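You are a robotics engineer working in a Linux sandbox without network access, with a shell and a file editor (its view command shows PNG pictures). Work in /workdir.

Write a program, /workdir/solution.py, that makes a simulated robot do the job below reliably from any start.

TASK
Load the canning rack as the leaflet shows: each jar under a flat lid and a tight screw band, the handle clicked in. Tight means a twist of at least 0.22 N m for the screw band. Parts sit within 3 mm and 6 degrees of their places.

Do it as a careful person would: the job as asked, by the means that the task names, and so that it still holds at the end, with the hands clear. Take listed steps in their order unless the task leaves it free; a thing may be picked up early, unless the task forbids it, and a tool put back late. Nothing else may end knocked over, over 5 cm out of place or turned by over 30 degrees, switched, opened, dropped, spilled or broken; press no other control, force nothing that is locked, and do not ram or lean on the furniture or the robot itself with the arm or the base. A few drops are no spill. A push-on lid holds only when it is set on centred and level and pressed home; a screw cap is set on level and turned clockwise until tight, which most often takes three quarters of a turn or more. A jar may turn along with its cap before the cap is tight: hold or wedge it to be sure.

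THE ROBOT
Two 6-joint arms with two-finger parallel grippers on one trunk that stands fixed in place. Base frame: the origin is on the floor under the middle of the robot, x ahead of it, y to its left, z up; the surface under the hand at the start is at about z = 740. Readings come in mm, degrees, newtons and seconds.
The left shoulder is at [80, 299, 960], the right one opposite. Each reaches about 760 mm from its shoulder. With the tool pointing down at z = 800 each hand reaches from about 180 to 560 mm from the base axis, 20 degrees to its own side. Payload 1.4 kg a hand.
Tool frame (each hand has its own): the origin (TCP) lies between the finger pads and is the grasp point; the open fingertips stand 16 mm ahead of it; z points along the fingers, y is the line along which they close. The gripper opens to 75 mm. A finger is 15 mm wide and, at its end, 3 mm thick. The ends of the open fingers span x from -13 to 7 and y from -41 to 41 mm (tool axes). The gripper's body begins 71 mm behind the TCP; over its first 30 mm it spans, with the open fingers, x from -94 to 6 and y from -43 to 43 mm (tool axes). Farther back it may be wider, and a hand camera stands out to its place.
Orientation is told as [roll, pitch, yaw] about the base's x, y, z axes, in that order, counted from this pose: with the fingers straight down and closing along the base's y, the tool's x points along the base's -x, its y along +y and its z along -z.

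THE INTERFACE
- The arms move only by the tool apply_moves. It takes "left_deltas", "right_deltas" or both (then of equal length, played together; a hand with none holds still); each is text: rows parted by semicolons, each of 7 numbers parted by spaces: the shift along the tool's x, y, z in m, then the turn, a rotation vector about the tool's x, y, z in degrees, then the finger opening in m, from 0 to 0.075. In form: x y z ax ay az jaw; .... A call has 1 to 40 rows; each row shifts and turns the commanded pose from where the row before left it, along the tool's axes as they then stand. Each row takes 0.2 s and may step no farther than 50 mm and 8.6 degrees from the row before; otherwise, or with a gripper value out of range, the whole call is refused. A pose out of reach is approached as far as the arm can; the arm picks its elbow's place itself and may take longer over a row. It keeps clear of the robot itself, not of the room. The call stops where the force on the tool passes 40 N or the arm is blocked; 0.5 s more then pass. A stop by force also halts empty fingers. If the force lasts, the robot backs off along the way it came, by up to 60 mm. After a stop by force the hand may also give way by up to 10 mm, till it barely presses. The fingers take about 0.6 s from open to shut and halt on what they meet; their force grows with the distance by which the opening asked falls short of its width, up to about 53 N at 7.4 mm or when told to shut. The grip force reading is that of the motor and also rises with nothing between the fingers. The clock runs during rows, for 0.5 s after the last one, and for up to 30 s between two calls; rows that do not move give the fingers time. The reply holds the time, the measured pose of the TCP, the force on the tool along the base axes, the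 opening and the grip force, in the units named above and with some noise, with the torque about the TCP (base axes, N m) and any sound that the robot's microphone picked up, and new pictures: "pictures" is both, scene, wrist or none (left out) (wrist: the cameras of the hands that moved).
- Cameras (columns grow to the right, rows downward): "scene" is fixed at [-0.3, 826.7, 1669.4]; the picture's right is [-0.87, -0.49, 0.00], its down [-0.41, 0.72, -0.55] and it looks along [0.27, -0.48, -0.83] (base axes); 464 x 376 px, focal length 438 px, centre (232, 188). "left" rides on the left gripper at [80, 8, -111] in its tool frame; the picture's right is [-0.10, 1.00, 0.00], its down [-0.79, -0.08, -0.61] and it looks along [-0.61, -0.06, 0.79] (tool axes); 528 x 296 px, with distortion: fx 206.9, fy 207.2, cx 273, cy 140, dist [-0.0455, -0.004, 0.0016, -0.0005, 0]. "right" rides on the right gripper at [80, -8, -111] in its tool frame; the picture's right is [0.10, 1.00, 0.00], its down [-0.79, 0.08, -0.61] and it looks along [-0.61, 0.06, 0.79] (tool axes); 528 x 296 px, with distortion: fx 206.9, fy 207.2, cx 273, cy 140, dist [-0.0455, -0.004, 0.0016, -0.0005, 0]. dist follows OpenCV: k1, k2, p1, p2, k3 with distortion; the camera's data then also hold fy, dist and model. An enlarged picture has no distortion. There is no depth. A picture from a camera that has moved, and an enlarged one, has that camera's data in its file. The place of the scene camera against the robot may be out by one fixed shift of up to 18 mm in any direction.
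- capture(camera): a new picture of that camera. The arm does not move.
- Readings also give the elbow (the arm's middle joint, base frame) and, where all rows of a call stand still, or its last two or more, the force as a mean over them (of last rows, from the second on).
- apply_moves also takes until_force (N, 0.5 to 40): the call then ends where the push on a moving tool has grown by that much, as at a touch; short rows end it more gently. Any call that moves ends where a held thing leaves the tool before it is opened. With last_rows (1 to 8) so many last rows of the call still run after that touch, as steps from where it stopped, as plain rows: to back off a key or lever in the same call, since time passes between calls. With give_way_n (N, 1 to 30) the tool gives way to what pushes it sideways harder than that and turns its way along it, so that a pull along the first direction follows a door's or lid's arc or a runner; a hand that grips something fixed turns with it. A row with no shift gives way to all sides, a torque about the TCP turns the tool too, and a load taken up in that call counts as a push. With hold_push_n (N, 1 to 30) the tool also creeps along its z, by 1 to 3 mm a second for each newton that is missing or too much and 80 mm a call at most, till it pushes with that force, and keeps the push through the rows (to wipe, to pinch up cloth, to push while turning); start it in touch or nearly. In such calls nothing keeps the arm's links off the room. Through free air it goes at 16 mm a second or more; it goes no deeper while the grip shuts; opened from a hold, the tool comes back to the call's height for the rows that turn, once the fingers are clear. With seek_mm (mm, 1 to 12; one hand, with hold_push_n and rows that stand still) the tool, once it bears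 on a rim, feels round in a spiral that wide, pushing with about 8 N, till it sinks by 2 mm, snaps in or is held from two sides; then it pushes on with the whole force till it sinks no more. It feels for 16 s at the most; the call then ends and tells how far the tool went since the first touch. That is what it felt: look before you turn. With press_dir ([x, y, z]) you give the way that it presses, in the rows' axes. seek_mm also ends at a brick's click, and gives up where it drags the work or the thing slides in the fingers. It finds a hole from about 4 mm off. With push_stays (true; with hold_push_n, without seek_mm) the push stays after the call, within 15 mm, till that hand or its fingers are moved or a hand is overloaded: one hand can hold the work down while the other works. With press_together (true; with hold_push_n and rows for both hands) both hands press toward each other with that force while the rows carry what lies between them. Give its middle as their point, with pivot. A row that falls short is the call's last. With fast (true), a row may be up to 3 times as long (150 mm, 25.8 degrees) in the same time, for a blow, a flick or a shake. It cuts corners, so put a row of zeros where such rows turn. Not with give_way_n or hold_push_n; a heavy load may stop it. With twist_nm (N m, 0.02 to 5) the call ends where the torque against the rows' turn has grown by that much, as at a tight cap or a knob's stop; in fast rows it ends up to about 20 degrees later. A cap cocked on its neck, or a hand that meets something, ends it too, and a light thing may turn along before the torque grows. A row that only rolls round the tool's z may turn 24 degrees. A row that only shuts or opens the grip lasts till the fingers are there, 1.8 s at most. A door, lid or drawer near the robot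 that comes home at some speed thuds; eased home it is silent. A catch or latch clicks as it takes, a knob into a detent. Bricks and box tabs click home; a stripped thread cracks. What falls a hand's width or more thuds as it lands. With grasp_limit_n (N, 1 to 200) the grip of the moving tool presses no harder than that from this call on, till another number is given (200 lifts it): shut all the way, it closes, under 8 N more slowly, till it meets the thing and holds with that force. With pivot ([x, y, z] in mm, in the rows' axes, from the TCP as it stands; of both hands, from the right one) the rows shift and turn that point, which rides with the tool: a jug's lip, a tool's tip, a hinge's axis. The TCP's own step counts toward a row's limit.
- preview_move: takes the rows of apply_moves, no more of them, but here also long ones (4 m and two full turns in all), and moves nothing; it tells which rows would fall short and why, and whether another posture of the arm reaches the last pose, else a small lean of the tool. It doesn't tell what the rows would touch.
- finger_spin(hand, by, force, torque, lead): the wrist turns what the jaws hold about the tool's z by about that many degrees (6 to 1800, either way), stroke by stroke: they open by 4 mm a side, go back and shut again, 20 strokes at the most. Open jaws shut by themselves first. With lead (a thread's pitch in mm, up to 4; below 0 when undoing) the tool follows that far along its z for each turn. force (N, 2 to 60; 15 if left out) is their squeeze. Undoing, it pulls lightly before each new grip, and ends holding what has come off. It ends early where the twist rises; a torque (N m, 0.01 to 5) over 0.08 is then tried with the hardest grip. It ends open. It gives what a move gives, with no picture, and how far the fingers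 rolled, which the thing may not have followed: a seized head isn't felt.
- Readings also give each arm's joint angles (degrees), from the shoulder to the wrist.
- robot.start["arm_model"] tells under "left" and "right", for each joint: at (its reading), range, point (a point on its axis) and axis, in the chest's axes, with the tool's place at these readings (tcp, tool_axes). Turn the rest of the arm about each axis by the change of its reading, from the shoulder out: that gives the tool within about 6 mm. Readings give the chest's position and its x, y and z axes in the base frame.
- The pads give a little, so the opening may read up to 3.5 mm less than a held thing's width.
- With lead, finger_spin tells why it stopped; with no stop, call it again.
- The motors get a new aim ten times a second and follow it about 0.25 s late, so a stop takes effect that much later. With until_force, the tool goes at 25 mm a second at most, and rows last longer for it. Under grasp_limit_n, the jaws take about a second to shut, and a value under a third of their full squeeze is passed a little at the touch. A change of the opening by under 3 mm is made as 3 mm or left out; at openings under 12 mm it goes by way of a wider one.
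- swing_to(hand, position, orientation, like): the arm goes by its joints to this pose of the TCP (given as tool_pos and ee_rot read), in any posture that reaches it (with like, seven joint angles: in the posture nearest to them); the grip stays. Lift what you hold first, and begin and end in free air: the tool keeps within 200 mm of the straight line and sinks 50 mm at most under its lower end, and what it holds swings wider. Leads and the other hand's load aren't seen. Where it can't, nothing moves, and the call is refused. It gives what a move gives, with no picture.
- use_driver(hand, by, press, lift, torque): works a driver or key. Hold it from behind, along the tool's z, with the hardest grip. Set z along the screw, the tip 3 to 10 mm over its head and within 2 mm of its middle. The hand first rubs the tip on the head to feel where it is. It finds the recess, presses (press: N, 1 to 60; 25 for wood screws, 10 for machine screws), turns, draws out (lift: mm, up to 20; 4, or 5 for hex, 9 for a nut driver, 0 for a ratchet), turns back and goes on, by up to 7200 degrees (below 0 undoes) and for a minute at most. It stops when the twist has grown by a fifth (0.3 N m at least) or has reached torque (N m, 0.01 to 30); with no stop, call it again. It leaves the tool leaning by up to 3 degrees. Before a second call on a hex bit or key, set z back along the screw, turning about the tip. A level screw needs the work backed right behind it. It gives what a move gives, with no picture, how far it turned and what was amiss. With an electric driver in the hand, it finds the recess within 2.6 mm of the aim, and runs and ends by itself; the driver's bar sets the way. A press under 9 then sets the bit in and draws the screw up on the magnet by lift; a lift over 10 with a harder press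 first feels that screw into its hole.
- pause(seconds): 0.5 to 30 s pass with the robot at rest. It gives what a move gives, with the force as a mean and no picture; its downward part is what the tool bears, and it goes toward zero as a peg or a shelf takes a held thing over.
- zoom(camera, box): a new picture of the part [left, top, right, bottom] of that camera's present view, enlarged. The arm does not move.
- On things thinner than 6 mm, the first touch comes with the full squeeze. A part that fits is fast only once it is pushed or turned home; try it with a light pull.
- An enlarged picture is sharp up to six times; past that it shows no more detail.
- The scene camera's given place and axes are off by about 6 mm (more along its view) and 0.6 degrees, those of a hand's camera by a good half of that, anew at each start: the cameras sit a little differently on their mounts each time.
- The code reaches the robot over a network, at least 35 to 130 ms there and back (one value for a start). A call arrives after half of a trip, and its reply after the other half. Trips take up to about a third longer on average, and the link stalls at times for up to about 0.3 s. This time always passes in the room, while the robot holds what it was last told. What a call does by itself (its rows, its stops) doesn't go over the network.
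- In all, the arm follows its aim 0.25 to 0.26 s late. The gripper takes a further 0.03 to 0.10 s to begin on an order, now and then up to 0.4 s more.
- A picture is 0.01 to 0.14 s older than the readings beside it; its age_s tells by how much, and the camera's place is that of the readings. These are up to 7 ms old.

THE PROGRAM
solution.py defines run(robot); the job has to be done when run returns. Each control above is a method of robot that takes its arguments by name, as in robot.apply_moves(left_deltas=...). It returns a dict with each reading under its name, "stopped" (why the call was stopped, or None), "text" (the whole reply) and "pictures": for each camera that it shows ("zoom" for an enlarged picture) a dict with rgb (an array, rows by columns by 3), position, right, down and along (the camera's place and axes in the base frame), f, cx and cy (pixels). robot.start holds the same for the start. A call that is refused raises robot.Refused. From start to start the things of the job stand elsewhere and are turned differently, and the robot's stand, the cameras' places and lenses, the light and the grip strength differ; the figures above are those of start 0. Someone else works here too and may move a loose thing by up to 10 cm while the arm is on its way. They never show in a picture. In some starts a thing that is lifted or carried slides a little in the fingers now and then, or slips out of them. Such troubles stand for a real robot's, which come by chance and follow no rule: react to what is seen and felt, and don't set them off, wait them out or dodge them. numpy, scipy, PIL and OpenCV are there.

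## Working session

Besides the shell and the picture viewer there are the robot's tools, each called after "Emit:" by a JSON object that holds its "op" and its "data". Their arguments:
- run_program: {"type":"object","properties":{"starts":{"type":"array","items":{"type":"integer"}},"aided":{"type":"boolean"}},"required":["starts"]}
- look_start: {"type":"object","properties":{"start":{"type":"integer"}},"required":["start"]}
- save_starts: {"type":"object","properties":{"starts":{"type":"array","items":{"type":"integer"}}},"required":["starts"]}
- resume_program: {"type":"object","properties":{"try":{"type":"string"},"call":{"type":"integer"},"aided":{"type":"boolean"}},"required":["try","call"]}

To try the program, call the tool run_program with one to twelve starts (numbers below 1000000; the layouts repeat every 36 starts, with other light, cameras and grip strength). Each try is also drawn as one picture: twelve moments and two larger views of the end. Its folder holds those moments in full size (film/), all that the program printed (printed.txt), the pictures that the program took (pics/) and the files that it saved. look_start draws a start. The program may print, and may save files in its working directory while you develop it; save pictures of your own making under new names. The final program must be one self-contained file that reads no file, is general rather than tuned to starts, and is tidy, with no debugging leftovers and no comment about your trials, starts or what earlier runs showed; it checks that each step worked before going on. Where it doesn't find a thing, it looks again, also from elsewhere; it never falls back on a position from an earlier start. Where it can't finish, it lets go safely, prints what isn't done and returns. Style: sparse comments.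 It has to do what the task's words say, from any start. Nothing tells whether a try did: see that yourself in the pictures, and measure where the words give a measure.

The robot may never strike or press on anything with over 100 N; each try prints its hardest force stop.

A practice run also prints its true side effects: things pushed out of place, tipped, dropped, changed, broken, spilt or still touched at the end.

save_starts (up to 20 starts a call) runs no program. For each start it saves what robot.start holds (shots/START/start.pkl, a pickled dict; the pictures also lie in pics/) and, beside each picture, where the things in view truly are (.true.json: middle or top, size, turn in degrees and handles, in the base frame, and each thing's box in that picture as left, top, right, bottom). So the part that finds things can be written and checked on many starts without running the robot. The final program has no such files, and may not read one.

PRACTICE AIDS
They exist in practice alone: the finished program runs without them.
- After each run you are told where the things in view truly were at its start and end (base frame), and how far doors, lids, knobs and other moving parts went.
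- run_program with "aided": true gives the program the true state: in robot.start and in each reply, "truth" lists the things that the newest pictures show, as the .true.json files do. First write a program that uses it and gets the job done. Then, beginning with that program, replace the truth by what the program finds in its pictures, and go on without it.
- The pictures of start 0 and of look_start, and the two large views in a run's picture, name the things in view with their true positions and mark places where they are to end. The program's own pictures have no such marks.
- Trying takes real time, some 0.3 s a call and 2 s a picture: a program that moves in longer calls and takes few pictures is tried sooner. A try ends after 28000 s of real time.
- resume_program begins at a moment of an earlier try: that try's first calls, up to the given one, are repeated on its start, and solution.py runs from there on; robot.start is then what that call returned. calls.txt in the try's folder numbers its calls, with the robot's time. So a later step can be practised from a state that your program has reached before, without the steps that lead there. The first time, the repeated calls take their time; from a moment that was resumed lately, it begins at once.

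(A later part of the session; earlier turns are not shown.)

```bash
cd /workdir/dev; wc -l m_*.py; cat m_work.py
```

```text
   333 m_arm.py
    38 m_cal.py
   416 m_core.py
    65 m_dev.py
   137 m_geo.py
   281 m_job.py
   437 m_vis.py
   866 m_work.py
  2573 total
# ---------------------------------------------------------------- taking and putting down

@dataclass
class Hold:
    """A thing in the hand: the middle of its top and its axis in the tool's axes, and where and how it was taken."""
    kind: str
    top: np.ndarray
    axis: np.ndarray
    origin: np.ndarray
    taken: np.ndarray
    failures: int = 0

    @property
    def tilt(self):
        """The hand's tilt that holds it upright."""
        return float(np.degrees(np.arctan2(-self.axis[0], -self.axis[2])))

    @property
    def foot(self):
        return self.top - HEIGHT[self.kind] * self.axis

    def swing(self, shift):
        """Takes the foot to lie that far from where it was thought to be."""
        line = self.top - self.foot - shift
        self.axis = line / np.linalg.norm(line)


class Handling(Table):
    """Finds loose things, takes them and moves them about on the boards."""

    def __init__(self, robot):
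        super().__init__(robot)
        self.hold = None

    def locate(self, arm, kind, guess, within=16, depth=6.0, axis=UP):
        """Top and axis of a thing that should be near the guess."""
        reach = RADIUS[kind] + within + 4
        view = arm.look(guess + circle(reach, 4), guess + circle(reach, -40 if kind == "handle" else -10))
        if kind == "handle":
            merit, centre = measure_knob(view, guess, within, depth)
            self.log("locate", kind, centre, merit)  #D
            return (view.onto(centre, (centre[2] + KNOB_TOP) / 2), UP) if merit > 0.45 else None
        return identify(view, kind, guess, within, depth, axis)

    def holding(self, arm, kind):
        low, high = GRIP_WIDTH[kind]
        return low < arm.width < high

    def release(self, arm, opening=75.0):
        arm.load, arm.held, self.hold = 0.0, arm.held[:0], None
        arm.grip(opening)

    def close_on(self, arm, thing, kind, top, axis):
        """Shuts the fingers on a thing whose top and axis are given, and lifts it."""
        arm.grip(0.0)
        self.log("width", arm.width)  #D
        if not self.holding(arm, kind):
            raise Failed(f"the fingers missed the {kind}")
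        self.things = [t for t in self.things if t is not thing]
        if kind == "lid" and abs(top[2] - LEVEL[kind]) < 8:
            self.things.append(Thing("post", top - 3 * UP))
        if abs(top[2] - LEVEL.get(kind, 0) - 2) < 6 and thing.lean < 3:
            self.spots.append(top)
        p, axes = arm.pose()
        origin, top, axis = top, (top - p) @ axes * [1, 0, 1], axis @ axes * [1, 0, 1]
        self.hold = Hold(kind, top, axis / np.linalg.norm(axis), origin, axes)
        arm.load = {"jar": 2.5, "handle": 0.7}.get(kind, 0.0)
        arm.held = top + solid(kind) @ levelling(self.hold.axis)
        arm.rise(45 if kind == "handle" else 32, 10.0)

    def grasp(self, arm, thing, tilts):
        if thing.kind == "band" and sum(flat(thing.place - place) < 15 for place, _, _ in self.awkward) > 1:
            return None
        if thing.lean < 5:
            return self.stance(arm, thing.kind, thing.place, tilts)
        return self.stance(arm, thing.kind, thing.place, [t for t in tilts if t + thing.lean < 47], across=thing.axis * [1, 1, 0])

    def pick(self, arm, thing, tilts):
        """Looks at a thing from close by and takes it, if it is there."""
        kind = thing.kind
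        above, within = GRIP_DEPTH[kind] + 30, 22 if kind == "handle" else 16
        arm.jaw = 75.0
        for _ in range(3):
            plan = self.grasp(arm, thing, tilts)
            if plan is None:
                return
            axes, top = tool(*plan[1:]), grip_point(kind, plan[2])
            self.travel(arm, thing.place + above * UP - axes @ top, axes)
            found = self.locate(arm, kind, thing.place, within, axis=thing.axis)
            if found is None:
                self.aim_at(arm, thing.place, 0, 0, 190, thing.place[2] + 60)
                found = self.locate(arm, kind, thing.place, within + 8)
                if found is None:
                    return self.look_about(arm, thing)
                self.travel(arm, found[0] + above * UP - axes @ top, axes)
            same = flat(found[0] - thing.place) < 10 and (thing.lean > 5 or lean_of(found[1]) < 5)
            thing.place, thing.axis, thing.merit = *found, max(thing.merit, 0.9)
            if same:
                break
        self.log("pick", arm.hand, kind, thing.place, plan)  #D
        place = thing.place + GRIP_DEPTH[kind] * (UP - thing.axis)
        arm.jaw = OPENING[kind]
        for _ in range(3):
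            arm.settle(place + (GRIP_DEPTH[kind] + 7) * UP, top, axes, 2.5, 6.0, 20.0)
            arm.settle(place, top, axes, 1.5, 4.0 if GRIP_DEPTH[kind] > 20 else 2.5)
            error = arm.point(top) - place
            self.log("at", error, arm.q[2])  #D
            if flat(error) < 5 and -7 < error[2] < max(3.5, GRIP_DEPTH[kind] / 4):
                return self.close_on(arm, thing, kind, thing.place, thing.axis)
        self.awkward.append((place, *plan[1:]))
        raise Failed(f"the fingers do not get round the {kind}")

    def look_about(self, arm, missing):
        """Searches from higher up where a thing has gone; what shows at its old place is trusted less."""
        self.things.remove(missing)
        self.misses.append(missing)
        self.aim_at(arm, missing.place, 0, 0, 260, 960)
        self.scan(arm.look(), (missing.kind,))

    def check_hold(self, arm, view):
        """Measures anew how the thing sits in the fingers; tells whether it showed."""
        hold, (p, axes) = self.hold, arm.pose()
        if not self.holding(arm, hold.kind):
            raise Failed(f"the {hold.kind} has slipped out")
        centre, own, share = measure(view, hold.kind, p + axes @ hold.top, 10, 4.0, levelling(axes @ hold.axis).T)
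        if hold.kind == "jar":
            fits = [fit_round(view, "jar", centre, 4.0, 3.0, rot(lean * axes[:, 1]) @ own) for lean in (0, -4, 4, -8, 8)]
            centre, own, share = max(fits, key=lambda fit: fit[2])
        self.log("hold", hold.top, (centre - p) @ axes, share, rotvec(own))  #D
        sight = (centre - view.p) / np.linalg.norm(centre - view.p)
        farther = sight @ (centre - arm.point(hold.top))
        # an outline tells little of its distance, least of all when seen edge on
        if abs(sight @ axes @ hold.axis) < 0.38:
            centre = centre - farther * sight
        elif hold.kind == "band" and abs(farther) < 4:
            centre = centre - farther * sight / 2
        seen = share > (0.8 if hold.kind == "jar" else 0.55) and abs((centre - p) @ axes[:, 1]) < 3
        if seen:
            hold.top, hold.axis = (centre - p) @ axes, own[:, 2] @ axes
        return seen

    def put_down(self, arm, places):
        """Stands the held thing with its top at the first of these places that suits, or else where it was taken."""
        hold = self.hold
        tilt = min(hold.tilt, TILTS[-1]) if hold.kind == "band" else hold.tilt
        plans = ((place, self.stance(arm, hold.kind, place, [tilt], top=hold.top)) for place in places)
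        place, axes = next(((place, tool(*plan[1:])) for place, plan in plans if plan), (hold.origin, hold.taken))
        self.travel(arm, place + 35 * UP - axes @ hold.top, axes)
        arm.settle(place + 8 * UP, hold.top, axes, 1.0 if hold.kind == "lid" else 4.0, 5.0)
        arm.move(place - {"lid": 1, "band": 3}.get(hold.kind, 6) * UP - axes @ hold.top, axes, 4.0, 1)
        self.log("put down", hold.kind, place, arm.point(hold.top) - place)  #D
        self.things = [t for t in self.things if t.kind != "post" or flat(t.place - place) > 10]
        self.things.append(Thing(hold.kind, at_height(arm.point(hold.top), place[2]), 2.0))
        arm.move(arm.pose()[0], wait=0)
        self.release(arm, OPENING[hold.kind])
        arm.rise(GRIP_DEPTH[hold.kind] + 25)

    def resting_places(self):
        """Where the top of the held thing could stand, those nearest to the left arm first."""
        kind, origin = self.hold.kind, self.hold.origin
        if kind == "handle":
            return [origin]
        if kind == "lid":
            return sorted((t.place + 3 * UP for t in self.loose("post")), key=self.left.distance)
        return [spot + HEIGHT[kind] * UP for spot in self.free_spots(origin)]

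    def find(self, kind):
        """The loose things of a kind; the table is searched if none is known."""
        views = {"jar": JAR_VIEWS, "handle": JAR_VIEWS, "lid": LID_VIEWS, "band": LID_VIEWS[:4] + FAR_VIEWS}[kind]
        kinds = ("jar", "lying") if kind == "jar" else (kind,)

        def any_of(least):
            return lambda: any(t.merit > least for k in kinds for t in self.loose(k))

        self.search(views, kinds, any_of(0.45))
        self.search(views, kinds, any_of(0), True)
        self.search(LID_VIEWS[:4] + JAR_VIEWS[:4], kinds, any_of(0))
        if not any_of(0)():
            raise Failed(f"no {kind} is to be seen")
        return [t for k in kinds for t in self.loose(k)]

    def suits(self, kind, target, tilts):
        """Whether what is held can go to the target as it is; a band held too steeply is better taken anew."""
        hold = self.hold
        if hold.kind != kind or self.working is not self.left or (hold.failures > 1 and kind != "handle"):
            return False
        steep = kind == "band" and hold.tilt > max(tilts, default=0) + 3
        if steep and any(self.stance(self.left, kind, p, tilts) for p in self.resting_places()):
            return False
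        return self.placing(kind, target, hold.tilt, hold.top) is not None

    def carrying_tilts(self, kind, target, margin):
        leans = {t: plan[1] for t in TILTS for plan in [self.placing(kind, target, t, margins=[margin])] if plan}
        return [t for t in leans if leans[t] != HOOK_LEANS[1]] or list(leans)

    def fetch(self, kind, target):
        """Takes a thing of a kind in a way that suits the target; brings it nearer first if need be."""
        left, possible = self.left, next(filter(None, (self.carrying_tilts(kind, target, m) for m in (4.5, 2.0, -1.0))), [])
        easy = self.carrying_tilts(kind, target, 7.0)
        for attempt in range(12):
            # lids and bands are set on best by a hand that is not steeply tilted
            tilts = [t for t in possible if kind in ("jar", "handle") or attempt > 3 or t <= max(34, possible[0])]
            roomy = [t for t in easy if t in tilts]
            if self.hold and self.suits(kind, target, tilts):
                return
            if self.hold:
                places = self.resting_places()
                self.put_down(self.working, itertools.chain((p for p in places if self.stance(left, kind, p, tilts)), places))
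            things = self.find(kind)
            sure = [t for t in things if t.merit > 0.45] or [max(things, key=lambda t: t.merit)]
            upright = sorted((t for t in sure if t.kind == kind), key=lambda t: 20 * t.lean - left.distance(t.place))
            direct = next(((t, some) for t in upright for some in (roomy, tilts) if self.grasp(left, t, some)), None)
            options = [] if direct else [(plan[0], t, arm) for t in upright for arm in (left, self.right)
                                         for plan in [self.grasp(arm, t, TILTS)] if plan]
            if direct:
                self.pick(left, *direct)
            elif options:
                _, thing, arm = min(options, key=lambda option: option[0])
                self.pick(arm, thing, TILTS)
            elif upright:
                self.draw_nearer(*min(itertools.product((left, self.right), upright), key=lambda o: o[0].distance(o[1].place)))
            else:
                self.stand_up(max(sure, key=lambda t: t.merit))
        raise Failed(f"no {kind} could be brought within reach")

    def draw_nearer(self, arm, thing):
        """Drags a band that no hand can grip a little way, with the shut fingertips inside it."""
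        heading, tips = arm.heading(thing.place), np.array([0, 0, 15.5])
        self.aim_at(arm, thing.place, 0, 20, 230, 860)
        found = self.locate(arm, thing.kind, thing.place, 20)
        if found is None:
            return self.look_about(arm, thing)
        expected, (thing.place, thing.axis) = thing.place, found
        if flat(thing.place - expected) > 8:
            return
        # up the edge that it leans on, or else slantwise to the boards' edges
        away = polar(1, bearing(thing.axis) if thing.lean > 5 else heading + np.clip(2 * heading, -45, 45))
        start = thing.place - 6 * (away + UP)
        poses = (tool(heading, tilt) @ rz(roll) for tilt in range(40, 66, 3) for roll in (0, 70, -70))
        axes = next((a for a in poses if arm.reaches(start - a @ tips, a) and arm.reaches(start + 30 * UP - a @ tips, a, 0)
                     and self.gap(arm, [(start - a @ tips, a)], self.obstacles(thing.place), 0.0) > 3), None)
        if thing.kind != "band" or axes is None:
            raise Failed(f"a {thing.kind} is out of reach")
        self.log("draw nearer", arm.hand, thing.place)  #D
        arm.jaw = 0.0
        self.travel(arm, start + 30 * UP - axes @ tips, axes)
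        arm.settle(start + 12 * UP, tips, axes, 2.0, 4.0)
        arm.settle(start, tips, axes, 3.0, 2.0)
        arm.move(start - 32 * away - axes @ tips, axes, 5.0, 1, -2 * UP)
        arm.move(arm.pose()[0] + 6 * away + 40 * UP, axes, 10.0, 0)
        arm.jaw, thing.place, thing.axis = 75.0, thing.place - 24 * away, UP

    def lying_grips(self, arm, middle, mouth, lenient=True):
        """Ways to take a jar on its side, the easiest first: cost, the tool's pose, and whether it can then be stood up."""
        obstacles, grips = self.obstacles(middle), []
        skews = [(0, 0)] + [(s, r) for s in (0, 12, -12, 22, -22) for r in (0, 10, -10) if s or r] * lenient
        for (skew, roll), back, tilt, along in itertools.product(skews, (0, 1), range(-40, 51, 5), (6, -12)[:1 + lenient]):
            axes = rot(polar(roll, mouth)) @ tool(mouth + 180 * back + skew, tilt)
            p = middle + polar(along, mouth) - axes @ [-3, 0, 2]
            if arm.reaches(p, axes) and arm.reaches(p + 20 * UP, axes, 0):
                gap = self.gap(arm, [(p, axes), (p + 25 * UP, axes)], obstacles, 75.0, False)
                stands = -45 <= (tilt - 90 if back else tilt + 90) <= 55 and not roll and along > 0
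                if gap > 0:
                    cost = abs(skew) + abs(roll) - 0.5 * along + 0.2 * abs(tilt - 15) + 2 * max(0, 8 - gap) - 40 * stands
                    grips.append((cost, p, axes, stands))
        return sorted(grips, key=lambda grip: grip[0])

    def stand_up(self, thing):
        """Stands a lying jar on the board, or first lays it where the hand can do that."""
        arm = self.left
        arm.jaw = 75.0
        for _ in range(2):
< truncated lines 283-587 >
...roke_range(self, place, tilt, roll, margin):
        """The yaws between which the hand can turn a band, also with the jar leaning sideways by roll."""
        arm, obstacles, runs = self.left, self.obstacles(place), [[]]

        def clear(yaw, roll):
            pose = self.band_pose(place, yaw, tilt, roll, grip_point("band", tilt))
            return arm.reaches(*pose, margin) and self.gap(arm, [pose], obstacles, 55 if roll else 66, False) >= 3 + margin

        for yaw in arm.heading(place) + np.arange(95, -96, -5):
            if all(clear(yaw, r) for r in {0.0, roll}):
                runs[-1].append(yaw)
            else:
                runs.append([])
        longest = max(runs, key=len) or [arm.heading(place)]
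        return longest[0], longest[-1]

    def stroke_plan(self, place, rolls, longest, tilt_cost):
        """Tilt, roll, and first and last yaw of the best stroke; the margins shrink where there is little room."""
        for margin in (3.0, 1.0, -1.0):
            plans = [(min(a - b, longest), tilt, roll, (a + b) / 2)
                     for tilt in TILTS for roll in rolls for a, b in [self.stroke_range(place, tilt, roll, margin)]]
            span, tilt, roll, middle = max(plans, key=lambda plan: (plan[0] > 40, plan[0] - tilt_cost * abs(plan[1] - 5)))
            if span > 40:
                break
        return tilt, roll, middle + span / 2, middle - span / 2

    def swivel(self, place, yaw, tilt):
        """Turns the open hand about a band."""
        arm, top = self.left, grip_point("band", tilt)
        poses = arm.line((arm.point(top), arm.pose()[1]), (place, tool(yaw, tilt)), 12, 8.0)
        arm.follow([(p - axes @ top, axes) for p, axes in poses], 0)
        arm.anchor()

    def surround(self, k, place, yaw, tilt):
        """Brings the open fingers round a band on its jar; gives where its top truly is."""
        arm, top, axes = self.left, grip_point("band", tilt), tool(yaw, tilt)
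        if np.linalg.norm(arm.point(top) - place) < 14:
            self.swivel(place, yaw, tilt)
        else:
            arm.jaw = 75.0
            self.travel(arm, place + 35 * UP - axes @ top, axes)
        return self.check_band(k, place)

    def take_band(self, place, yaw, tilt):
        """Grips a band on its jar; gives where its top lies in the tool's axes."""
        arm, top, axes = self.left, grip_point("band", tilt), tool(yaw, tilt)
        if np.linalg.norm(arm.point(top) - place) > 7 or abs(rotvec(arm.pose()[1] @ axes.T)).max() > 5:
            self.swivel(place, yaw, tilt)
        for _ in range(3):
            arm.trim(place, top, 1.3, 2.0, 3)
            error = arm.point(top) - place
            self.log("regrip", error)  #D
            if flat(error) < 5 and error[2] < 4.5:
                break
            arm.jaw = 75.0
            arm.settle(place + 20 * UP, top, axes, 2.0, 5.0)
            arm.move(place - axes @ top, axes, 8.0, 2)
        else:
            raise Failed("the fingers do not get round the band on its jar")
        arm.grip(0.0)
        if not self.holding(arm, "band"):
            raise Failed("the fingers missed the band on its jar")
        p, axes = arm.pose()
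        return (place - p) @ axes * [1, 0, 1]

    def screw(self, k):
        """Turns a band down its thread stroke by stroke, till it sinks no more, and then tight."""
        arm, seat = self.left, self.ring(k, BAND_TOP)
        tilt, _, start, end = self.stroke_plan(seat, [0.0], 190, 1.5)
        place = self.ring(k, BAND_SET)
        sinking, heights, resisted = THREAD_PITCH * (start - end) / 360, [], 0
        self.log("strokes", tilt, start - end)  #D
        for _ in range(4 + int(1000 / max(start - end, 45))):
            place = self.surround(k, place, start, tilt)
            heights.append(place[2])
            descent = max(heights) - place[2]
            self.log("band height", place[2] - seat[2], descent)  #D
            if len(heights) > 1 and heights[-2] - heights[-1] < 0.35 * sinking:
                tight = self.tighten(k, place)
                resisted += tight
                # a wedged thread can resist before it is run down, so the descent has to bear the twist out
                if tight and (descent > 0.8 * THREAD_PITCH or resisted == 3):
                    self.stage[k] = TIGHT
                    return
                place = self.surround(k, place, start, tilt)
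            top = self.take_band(place, start, tilt)
            place = place - np.clip(THREAD_PITCH - descent, 0, sinking) * UP
            yaws = np.linspace(start, end, int((start - end) / 7.5) + 2)[1:]
            arm.follow([self.band_pose(place, yaw, tilt, 0, top) for yaw in yaws], 1, arm.push(12))
            self.log("stroke", arm.point(top) - place, self.twist(top))  #D
            arm.move(arm.pose()[0], wait=0)
            self.release(arm, OPENING["band"])
        raise Failed("the band does not go down its thread")

    def twist(self, top):
        """The torque that the hand feels about the band."""
        reply, axes = self.left.reply, self.left.pose()[1]
        return np.array(reply["left_torque"]) - np.cross(axes @ top, reply["left_force"]) / 1000

    def tighten(self, k, place):
        """Wedges the jar by leaning it in its ring, so that it can't turn along, and twists the band."""
        arm = self.left
        tilt, roll, start, end = self.stroke_plan(place, [16.0, -16.0], 80, 0.5)
        way, step = np.sign(roll), np.clip((start - end - 22) / 9, 2, 4)
        self.log("wedge plan", tilt, way, start - end)  #D
        top = self.take_band(place, start, tilt)
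        self.log("before", self.peek(place))  #D
        yaw, moment, twist, push = start - 10, 0.0, 0.0, arm.push(12)
        arm.follow([self.band_pose(place, start - 10 * t, tilt, 13 * way * t, top) for t in np.linspace(0.2, 1, 5)], 1, push)
        while twist < TWIST and yaw > end + 12:
            axis = arm.pose()[1] @ (UP @ tool(0, tilt))
            roll, moment, yaw = way * np.clip(lean_of(axis) + 1, 14, 19), min(moment + 0.15, 0.75), yaw - step
            arm.follow([self.band_pose(place, y, tilt, roll, top) for y in (yaw + step / 2, yaw)], 1, push, polar(way * moment, yaw))
            twist = self.twist(top) @ axis
            self.log("wedge", yaw - start, lean_of(axis), twist, self.peek(place))  #D
        arm.follow([self.band_pose(place, yaw - 12 * t * t, tilt, 13 * way * (1 - t), top) for t in np.linspace(0.1, 1, 7)], 1, -5 * UP)
        arm.move(place - tool(yaw - 14, tilt) @ top, tool(yaw - 14, tilt), wait=1)
        self.release(arm, OPENING["band"])
        if twist < TWIST:
            return False
        arm.jaw = 75.0
        arm.rise(40, 12.0, 3)
        found = self.locate(arm, "band", place, 12)
        self.log("tight", found and (found[0] - self.ring(k, BAND_TOP), lean_of(found[1])), self.peek(place))  #D
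        return bool(found and lean_of(found[1]) < 4 and found[0][2] < self.ring(k, BAND_TOP)[2] + 3.5)

    def find_socket(self, yaw):
        """Looks past the held rod for the hole in the middle of the rack."""
        arm, hold = self.left, self.hold
        for attempt, (aside, steepest) in enumerate(((16, 29), (-24, 29), (28, 18), (-12, 8))):
            tilt = min(hold.tilt, steepest)
            axes = tool(yaw, tilt)
            self.travel(arm, self.socket() + rz(yaw) @ [min(20 - 4 * tilt, 0), aside, 240] - axes @ hold.top, axes)
            self.track(self.rack_view(arm, 125).without(*self.standing()))
            hole = measure_socket(arm.look(self.socket() + circle(24)), self.socket())
            self.log("socket", hole is not None and hole - self.socket())  #D
            if hole is not None:
                return hole
            if attempt == 1:
                self.find_rack()
        self.find_rack()
        return self.socket()

    def push_home(self, hole, tip, axes):
        """Lets the rod down to the socket's catch, then pushes ever harder till it is heard to snap in."""
        arm = self.left
        spot = at_height((arm.point(tip) + hole) / 2, hole[2])
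        arm.move(spot - 20 * UP - axes @ tip, axes, 4.0, 2, -2 * UP)
        self.log("down", arm.point(tip) - hole, arm.snapped)  #D
        for force in (7, 11, 14, 17, 21, 26):
            if arm.snapped:
                break
            if flat(arm.point(tip) - hole) > 20:
                return
            arm.follow([(spot - depth * UP - axes @ tip, axes) for depth in (22, 23)], 2, -force * UP)
            self.log("push", force, arm.point(tip) - hole, arm.snapped)  #D
        arm.move(at_height(spot, arm.point(tip)[2]) - axes @ tip, axes, wait=1)

    def check_rod(self, yaw):
        """Measures anew where the held rod points; how far ahead is told well only by its end."""
        arm, hold = self.left, self.hold
        tip = arm.point(hold.foot)
        view = arm.look(tip + circle(24, -8), tip + circle(24, 98))
        seen, share = measure_rod(view, arm.point(hold.top), tip)
        shift = (seen - tip) @ rz(yaw)
        self.log("rod", hold.tilt, shift, share, view.free(view.project(seen - 8 * UP)))  #D
        if share > 0.6:
            shift[0] *= 1 if abs(shift[0]) > 8 or view.free(view.project(seen - 8 * UP)) else 0.3
            hold.swing(rz(yaw) @ shift @ arm.pose()[1])

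    def load_handle(self):
        arm = self.left
        self.fetch("handle", self.socket() + 170 * UP)
        hold, level = self.hold, None
        yaw = self.placing("handle", self.socket() + 170 * UP, hold.tilt, hold.top)[0]
        hole, axes = self.find_socket(yaw), tool(yaw, hold.tilt)
        self.travel(arm, hole + 28 * UP - axes @ hold.foot, axes)
        self.check_rod(yaw)
        tip, axes, arm.snapped = hold.foot, levelling(axes @ hold.axis) @ axes, False
        shifts = sorted(lattice(2.2, 8.8, 2.2, 0), key=lambda s: np.hypot(s[0] + 0.5, 2.8 * s[1]))
        for shift in shifts[:1] + shifts[:19]:
            spot = hole + rz(yaw) @ shift + (level or 0) * UP
            off = arm.land(spot, tip, axes, 5.0 if level else 10.0, 0.5, 2.5) + spot - hole
            arm.wiggle(1.5, 7.0)
            depth = (arm.point(tip) - hole)[2]
            self.log("land", shift, off @ rz(yaw), depth)  #D
            if depth < min(level or 0, off[2]) - 4 or depth < -9:
                self.push_home(hole, tip, axes)
                beside = arm.point(tip) - hole
                if not arm.snapped and (flat(beside) > 20 or flat(shift) > 4):
                    # the rod has gone over the socket's edge
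                    hold.swing(polar(14 - flat(shift), bearing(rz(yaw) @ shift + beside / 10)) @ axes)
                break
            level = level or off[2]
        if not arm.snapped:
            raise Failed("the handle does not go into its socket")
        self.leave_handle()

    def leave_handle(self):
        self.handle_in = True
        self.things.append(Thing("handle", at_height(self.rack, KNOB_TOP)))
        self.release(self.left)
        self.left.rise(60)

    def review(self, k):
        """Looks what a ring holds, and takes that as its stage; where nothing can be made out, the stage stays."""
        arm, seen, known = self.left, [], min(self.stage[k], BAND)
        self.find_rack()
        for yaw in (0, 45, -45):
            top = self.ring(k, JAR_TOP)
            self.aim_at(arm, top, yaw, 0, 200, JAR_TOP + (110 if self.hold else 50))
            view = arm.look(top + circle(48, 8), self.ring(k, PLATE) + circle(30))
            for stage, kind, z in ((BAND, "band", BAND_TOP + 3), (LID, "lid", LID_TOP), (JAR, "jar", JAR_TOP)):
                found = identify(view, kind, self.ring(k, z), 10, 4.0)
                if found and coloured_like(view, kind, found[0], levelling(found[1]).T):
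                    seen.append(stage)
            spots = dark_spots(view, top, 30)
            if len(spots) and (flat(spots[:, None] - rack_holes(self.rack)[12 + 3 * k:][:3]).min(0) < 3.5).all():
                seen.append(EMPTY)
            if seen and max(seen) >= known:
                break
        self.log("review", k, self.stage[k], seen)  #D
        if seen and max(seen) != known:
            self.stage[k] = ASKEW if max(seen) == LID else max(seen)

    def step(self):
        """Does the next thing that the leaflet asks for; far rings come before near ones."""
        if not self.prepared:
            return self.prepare()
        k = min(range(6), key=lambda k: (PHASE[self.stage[k]], -self.stage[k], -self.left.distance(self.ring(k, 0))))
        self.save(); self.log("==", k, self.stage)  #D
        if self.stage[k] == TIGHT:
            return self.load_handle()
        if self.hold and self.stage[k] in (ASKEW, BAND):
            self.put_down(self.working, self.resting_places())
        (self.load_jar, self.load_lid, self.seat_lid, self.load_band, self.screw)[self.stage[k]](k)

    def work(self):
        """Goes on step by step; gives the reason if it gets no further."""
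        best, troubles = 0, 0
        while not self.handle_in:
            try:
                self.step()
                reason = "the steps do not hold"
            except Exception as trouble:
                reason = str(trouble)
                self.log("TROUBLE", reason, "" if isinstance(trouble, Failed) else traceback.format_exc())  #D
                print(f"Setback: {reason}.")
                if self.hold and self.hold.kind == "handle" and self.left.snapped:
                    self.attempt(self.leave_handle)
                else:
                    self.attempt(self.recover)
            progress = sum(self.stage) + self.prepared
            best, troubles = max(best, progress), 0 if progress > best else troubles + 1
            if troubles > 7:
                return reason

    @staticmethod
    def attempt(action):
        try:
            action()
        except Exception as trouble:
            LOG.write(f"TROUBLE in {action.__name__} {trouble}\n")  #D
            print(f"Setback: {trouble}.")

    def withdraw(self):
        """Puts down what is still held and takes the hand clear."""
        arm = self.working
        if self.hold:
            self.attempt(lambda: self.put_down(arm, self.resting_places()))
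        if arm.jaw < 75:
            self.attempt(lambda: self.release(arm))
        self.attempt(lambda: self.park(arm))

    def missing(self):
        counts = [(sum(s < stage for s in self.stage), what) for stage, what in
                  ((JAR, "jars to load"), (LID, "lids to set on"), (TIGHT, "bands to screw tight"))]
        return [f"{n} {what}" for n, what in counts if n] + ["the handle to click in"] * (not self.handle_in)


def run(robot):
    job = Job(robot)
    job = begin(robot)  #D
    reason = job.work()
    job.withdraw()
    job.log("end", job.stage, job.handle_in)  #D
    if job.handle_in:
        print("Done: six jars stand in the rack under lids and tight bands, and the handle has clicked in.")
    else:
        print(f"Not done, as {reason}. Still left: {', '.join(job.missing())}.")
```

```bash
cd /workdir/dev; sed -n 283,590p m_work.py
```

```text
        if not grips:
            raise Failed("the lying jar is out of reach")
        _, p, axes, stands = grips[0]
        self.log("lying grip", grips[0][0], rotvec(axes @ DOWN), stands)  #D
        self.travel(arm, p + 65 * UP, axes)
        arm.settle(p + 38 * UP, np.zeros(3), axes, 2.0, 6.0, 20.0)
        arm.settle(p, np.zeros(3), axes, 2.0, 3.0)
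        self.close_on(arm, thing, "jar", middle + polar(37, mouth), polar(1, mouth))
        if stands:
            self.put_down(arm, self.resting_places())
        else:
            self.lay_down(arm)

    def lay_down(self, arm):
        """Lays the held jar where, and turned so that, it can be taken for standing up."""
        hold, axes = self.hold, arm.pose()[1]
        options, centre, across = [], hold.top - 37 * hold.axis, bearing(axes[:, 1])
        level = rz(90 - across) @ levelling(np.cross(axes[:, 1], polar(1, across + 90))) @ axes
        for spot, turn in itertools.product(self.free_spots(hold.origin, 55)[:8], range(-90, 91, 15)):
            axes = rz(arm.heading(spot) + turn) @ level
            p, mouth = spot + 28 * UP - axes @ centre, bearing(axes @ hold.axis)
            if arm.reaches(p, axes) and self.gap(arm, [(p, axes)], self.obstacles(), 75.0, False) > 3:
                count = sum(g[3] for d in (-12, 0, 12) for g in self.lying_grips(arm, spot + 28 * UP, mouth + d, False))
                options.append((count, p, axes))
        count, p, axes = max(options, key=lambda option: option[0], default=[0] * 3)
        if not count:
            raise Failed("no room to turn the lying jar")
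        self.log("lay down", count, p)  #D
        self.travel(arm, p + 35 * UP, axes)
        arm.move(p + 8 * UP, axes)
        arm.move(p - 5 * UP, axes, 4.0, 1)
        arm.move(arm.pose()[0], wait=1)
        self.things.append(Thing("lying", at_height(arm.point(centre), BOARD + 28), 2.0))
        self.release(arm)
        arm.rise(60)

    def survey_jars(self):
        self.forget("jar", "lying", "handle")
        self.search(JAR_VIEWS[:4], ("jar", "handle"), lambda: False)
        self.search(JAR_VIEWS[4:], ("jar", "handle"), lambda: self.loose("handle"))

    def recover(self):
        """Gets the hand into free air, and looks for what it may have lost."""
        arm, hold = self.working, self.hold
        if hold:
            arm.grip(0.0)
        if hold and self.holding(arm, hold.kind):
            hold.failures += 1
            return arm.rise(50)
        if hold and hold.kind == "jar" and arm.width > 40:
            # it has slid down and hangs by its neck
            hold.top, arm.held = hold.top - 18 * hold.axis, arm.held - 18 * hold.axis
            arm.rise(50)
            return self.put_down(arm, [])
        last_seen = arm.pose()[0]
        if arm.width < 4:
            # shut fingertips may be inside a band or a jar
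            arm.rise(25)
        self.release(arm)
        arm.rise(60)
        if hold and hold.kind in ("jar", "handle"):
            self.survey_jars()
        elif hold:
            self.levels["lid"] = [LEVEL["lid"]] + [BOARD + 2] * (hold.kind == "lid" or len(self.levels["lid"]) > 1)
            for place in (hold.origin, last_seen):
                self.aim_at(arm, at_height(place, BOARD), 0, 0, 240, 930)
                self.scan(arm.look(), (hold.kind,))


# ---------------------------------------------------------------- the job

class Job(Handling):
    def __init__(self, robot):
        super().__init__(robot)
        self.prepared = self.handle_in = False
        self.reseated = [0] * 6

    def prepare(self):
        self.left.resync()
        self.right.resync()
        self.calibrate_left()
        self.calibrate_right()
        self.survey_jars()
        self.prepared = True

    def approach(self, target, ahead, above):
        """Carries the held thing to where the camera sees the target past it."""
        hold = self.hold
        plan = self.placing(hold.kind, target, hold.tilt, hold.top)
        if plan is None:
            raise Failed(f"the {hold.kind} can't reach its place as it is held")
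        axes = tool(plan[0], hold.tilt)
        offset = -axes @ [ahead, 0, above]
        self.travel(self.left, target + at_height(offset, max(offset[2], 0.9 * above)) - axes @ hold.top, axes)
        return axes

    def load_jar(self, k):
        arm = self.left
        self.fetch("jar", self.ring(k, JAR_TOP))
        hold = self.hold
        for shift in ([0, 0], [0, 0], [3.5, 0], [-3.5, 0], [0, 3], [0, -3], [7, 0], [-7, 0]):
            axes = self.approach(self.ring(k, JAR_TOP), 20, 95)
            self.check_hold(arm, arm.look(arm.point(hold.top) + circle(38)))
            if not self.track(self.rack_view(arm).without(arm.point(hold.top) + 1.05 * solid("jar"), *self.standing())):
                self.find_rack()
                axes = self.approach(self.ring(k, JAR_TOP), 0, 95)
            axes = levelling(axes @ hold.axis) @ axes
            foot, ring = hold.foot, self.ring(k, RING_TOP) + rz(bearing(axes[:, 1]) - 90) @ [*shift, 0]
            if any(self.stage):
                arm.settle(ring + 52 * UP, foot, axes, 5.0, 9.0, 20.0)
            arm.settle(ring + 7 * UP, foot, axes, 0.8, 3.5, 15.0)
            self.log("over ring", arm.point(foot) - ring)  #D
            arm.move(ring - 14 * UP - axes @ foot, axes, 5.0, 2)
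            self.log("in ring", arm.point(foot) - ring)  #D
            if arm.point(foot)[2] < ring[2] - 7:
                break
            arm.rise(30)
        else:
            raise Failed("the jar does not go into its ring")
        arm.move(self.ring(k, PLATE - 4) - axes @ foot, axes, 6.0, 2)
        self.log("down", arm.point(foot) - self.ring(k, PLATE))  #D
        self.stage[k] = JAR
        self.release(arm)
        arm.rise(60, wait=3)
        found = self.locate(arm, "jar", self.ring(k, JAR_TOP), 8, 3.0)
        if found is None or flat(found[0] - self.ring(k, 0)) > 8:
            self.review(k)

    def over_jar(self, k, below):
        """Carries a lid or band over a jar; gives the top and axis of what is below, and the hand's axes that hold it level."""
        arm, hold = self.left, self.hold
        for attempt in range(3):
            guess = self.ring(k, LID_TOP if below == "lid" else JAR_TOP)
            axes = self.approach(self.ring(k, BAND_SET if below == "lid" else JAR_TOP), 28 + 8 * attempt, 46)
            view = arm.look(arm.point(hold.top) + circle(34), guess + circle(40), guess + circle(40, -10))
            seen = self.check_hold(arm, view)
            if attempt and (abs(hold.axis[1]) > 0.1 or hold.tilt > TILTS[-1] + 5):
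                hold.failures += 2
                raise Failed(f"the {hold.kind} sits askew in the fingers")
            if not (seen or attempt) or lean_of(axes @ hold.axis) > 6:
                continue
            found = identify(view.without(arm.point(hold.top) + 1.03 * solid(hold.kind)), below, guess, 12, 3.0)
            if found:
                top = view.onto(found[0], (found[0][2] + guess[2]) / 2) if below == "lid" else found[0]
                return top, found[1], levelling(axes @ hold.axis) @ axes
            self.find_rack()
        self.review(k)
        raise Failed(f"the {hold.kind} can't be lined up with its jar")

    def load_lid(self, k):
        """Lets a lid fall the last few millimetres, so that the fingers keep clear of the jar's neck."""
        arm = self.left
        self.fetch("lid", self.ring(k, JAR_TOP))
        hold = self.hold
        mouth, _, axes = self.over_jar(k, "jar")
        tips = max(hold.axis @ (hold.top - [x, 0, 15.5]) for x in (-6, 5))
        rest = mouth + (max(HEIGHT["lid"], tips) + 1.5) * UP
        arm.move(rest + 7 * UP - axes @ hold.top, axes, 15.0, 0)
        arm.settle(rest, hold.top, axes, 0.8, 2.0)
        self.log("lid at", tips, arm.point(hold.top) - rest, arm.q[2])  #D
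        if not self.holding(arm, "lid"):
            raise Failed("the lid has slipped out")
        self.stage[k] = ASKEW
        self.release(arm, OPENING["lid"])
        arm.jaw = 75.0
        arm.rise(35, 10.0, 3)
        self.seat_lid(k, 2.2)

    def seat_lid(self, k, first_limit=0.0):
        """Sees that a lid lies level on its jar; if not, pinches it against the neck, or takes it off if it has slid far."""
        arm = self.left
        for limit in (first_limit, 2.3, 2.8, 3.3, 3.3):
            guess = self.ring(k, LID_TOP)
            if np.linalg.norm(arm.point(grip_point("lid", 10)) - guess - 42 * UP) > 25:
                _, yaw, tilt = self.stance(arm, "lid", guess, TILTS) or (0, arm.heading(guess), 10)
                self.travel(arm, guess + 42 * UP - tool(yaw, tilt) @ grip_point("lid", tilt), tool(yaw, tilt))
            found = self.locate(arm, "lid", guess, 14, 3.0)
            if found is None:
                self.review(k)
                raise Failed("the lid does not show on its jar")
            top, axis = found
            self.log("lid off", top - guess, lean_of(axis), self.true("flat", top), self.true("jelly", top))  #D
            if lean_of(axis) < limit and flat(top - guess) < 7:
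                self.stage[k] = LID
                return
            off = flat(top - guess)
            way, far = bearing(top - guess if lean_of(axis) < 2 or off > 9 else -axis), off > 14
            place = top if far else at_height(top - polar(max(1.5, off / 2 - 1), way), guess[2] - 2)
            opening = OPENING["lid"] + (0 if far else max(0, off - 5))
            plan = self.stance(arm, "lid", place, TILTS, opening, polar(1, way if far else way + 90))
            if plan is None:
                break
            axes, held = tool(*plan[1:]), grip_point("lid", plan[2])
            self.travel(arm, place + 22 * UP - axes @ held, axes)
            arm.jaw = opening
            arm.settle(place, held, axes, 1.2, 2.0)
            self.log("pinch", wrap(plan[1] + 90 - way, 180), plan[2], arm.point(held) - place)  #D
            if far:
                self.close_on(arm, Thing("lid", top), "lid", top, axis)
                self.stage[k] = JAR
                return
            arm.grip(46.5)
            self.log("  width", arm.width)  #D
            arm.grip(OPENING["lid"])
            arm.jaw = 75.0
            arm.rise(42, 10.0, 3)
        raise Failed("the lid stays askew on its jar")

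    def load_band(self, k):
        arm = self.left
        self.fetch("band", self.ring(k, BAND_SET))
        for shift in ([0, 0], [-1.5, 0], [-1, 2], [-1, -2], [2.5, 0], [-4, 0]):
            lid, axis, axes = self.over_jar(k, "lid")
            self.log("target lid", lid - self.ring(k, LID_TOP), lean_of(axis), self.true("flat", lid))  #D
            if lean_of(axis) > 4.4 + 3 * self.reseated[k] or flat(lid - self.ring(k, 0)) > 8:
                self.stage[k] = ASKEW
                self.reseated[k] += 1
                return
            self.hook_band(lid, axes, shift)
            if self.band_is_on(lid):
                break
        else:
            raise Failed("the band does not go over its lid")
        arm.move(arm.pose()[0], wait=0)
        self.stage[k] = BAND
        self.release(arm)
        arm.rise(32, 10.0)

    def hook_band(self, lid, axes, shift):
        """Hooks the band's low side over the lid, draws it back till it bears there, and lets it down level."""
        arm, foot, obstacles = self.left, self.hold.foot, self.obstacles(lid)

        def pose(way, along, depth, lean):
            leaning = rot(polar(lean, way + 90)) @ axes
            return lid + rz(way) @ [shift[0] + along, shift[1], -depth] - leaning @ foot, leaning

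        def merit(lean):
            poses = [pose(ahead, 0, depth, lean) for depth in (-10, 5)]
            return min(self.gap(arm, poses, obstacles, arm.width, False), 2) - 9 * sum(not arm.reaches(*p, -2) for p in poses)

        ahead = bearing(axes[:, 1]) - 90
        lean = max(HOOK_LEANS, key=merit)
        way, lean = ahead + 180 * (lean < 0), abs(lean)
        p, leaning = pose(way, 0, -10, lean)
        arm.move(p, leaning, 15.0, 2)
        above = p + leaning @ foot + 10 * (arm.arc(foot) - UP)
        if not arm.trim(above, foot, 0.9, 3.0, 4) and flat(arm.point(foot) - above) > 3:
            return
        arm.lower(foot, lid[2] - 3, 2.0)
        self.log("hook", way - ahead, self.hold.tilt, (arm.point(foot) - lid) @ rz(way), arm.q[2])  #D
        if arm.point(foot)[2] > lid[2] + 2.8:
            return
        for back in (5.5, 8.5, 11.5):
            arm.follow([pose(way, along - back, 4, lean) for along in (4, 2, 0)], 1, -polar(0.8, way, 2.5))
            drawn = (arm.point(foot) - lid) @ rz(way) - [*shift, 0]
            self.log("  drawn", drawn)  #D
            if drawn[2] < -1 or drawn[0] < -4.5:
                break
        if drawn[2] > 2:
            return
        path = [pose(way, drawn[0] - 0.5, depth, lean) for depth, lean in ((5, 8), (6.5, 5), (8, 2), (9, 0))]
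        arm.follow(path, 1, -polar(0.6, way, 3.0))
        self.log("  level", (arm.point(foot) - lid) @ rz(way))  #D
        if flat(arm.point(foot) - lid) > 4.5:
            # the jar has been tipped back
            arm.follow([pose(way, along - shift[0], 9, 0) for along in (-3, -1)], 2, -3 * UP)
            self.log("  righted", (arm.point(foot) - lid) @ rz(way))  #D
        if arm.point(foot)[2] > lid[2] - 4.5:
            arm.wiggle(1.0, 4.0)
            self.log("  wiggled", (arm.point(foot) - lid) @ rz(way))  #D

    def band_is_on(self, lid):
        """Whether the held band has got down past the lid's top all round."""
        arm, hold = self.left, self.hold
        self.check_hold(arm, arm.look(arm.point(hold.top) + circle(36)))
        depth, axis = lid[2] - arm.point(hold.foot)[2], arm.pose()[1] @ hold.axis
        self.log("  depth", depth, lean_of(axis), self.peek(lid))  #D
        return depth > max(2, 0.5 + RADIUS["lid"] * flat(axis))

    def check_band(self, k, guess):
        found = self.locate(self.left, "band", guess, 10, 5.0)
        if found is None:
            self.left.rise(35)
            self.review(k)
            raise Failed("the band does not show on its jar")
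        return found[0]

    def band_pose(self, place, yaw, tilt, roll, top):
        """The tool's pose when it holds a band whose jar leans in its ring, standing on the edge of its foot."""
        lean, a = rot(polar(roll, yaw)), np.radians(abs(roll))
        along = place[2] - self.plate - (29.5 - 28 * np.sin(a)) / np.cos(a)
        axes = lean @ tool(yaw, tilt)
        return at_height(place, self.plate + 29.5) + along * lean[:, 2] - axes @ top, axes

    def stroke_range(self, place, tilt, roll, margin):
        """The yaws between which the hand can turn a band, also with the jar leaning sideways by roll."""
        arm, obstacles, runs = self.left, self.obstacles(place), [[]]

        def clear(yaw, roll):
            pose = self.band_pose(place, yaw, tilt, roll, grip_point("band", tilt))
            return arm.reaches(*pose, margin) and self.gap(arm, [pose], obstacles, 55 if roll else 66, False) >= 3 + margin

        for yaw in arm.heading(place) + np.arange(95, -96, -5):
            if all(clear(yaw, r) for r in {0.0, roll}):
                runs[-1].append(yaw)
            else:
                runs.append([])
        longest = max(runs, key=len) or [arm.heading(place)]
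```

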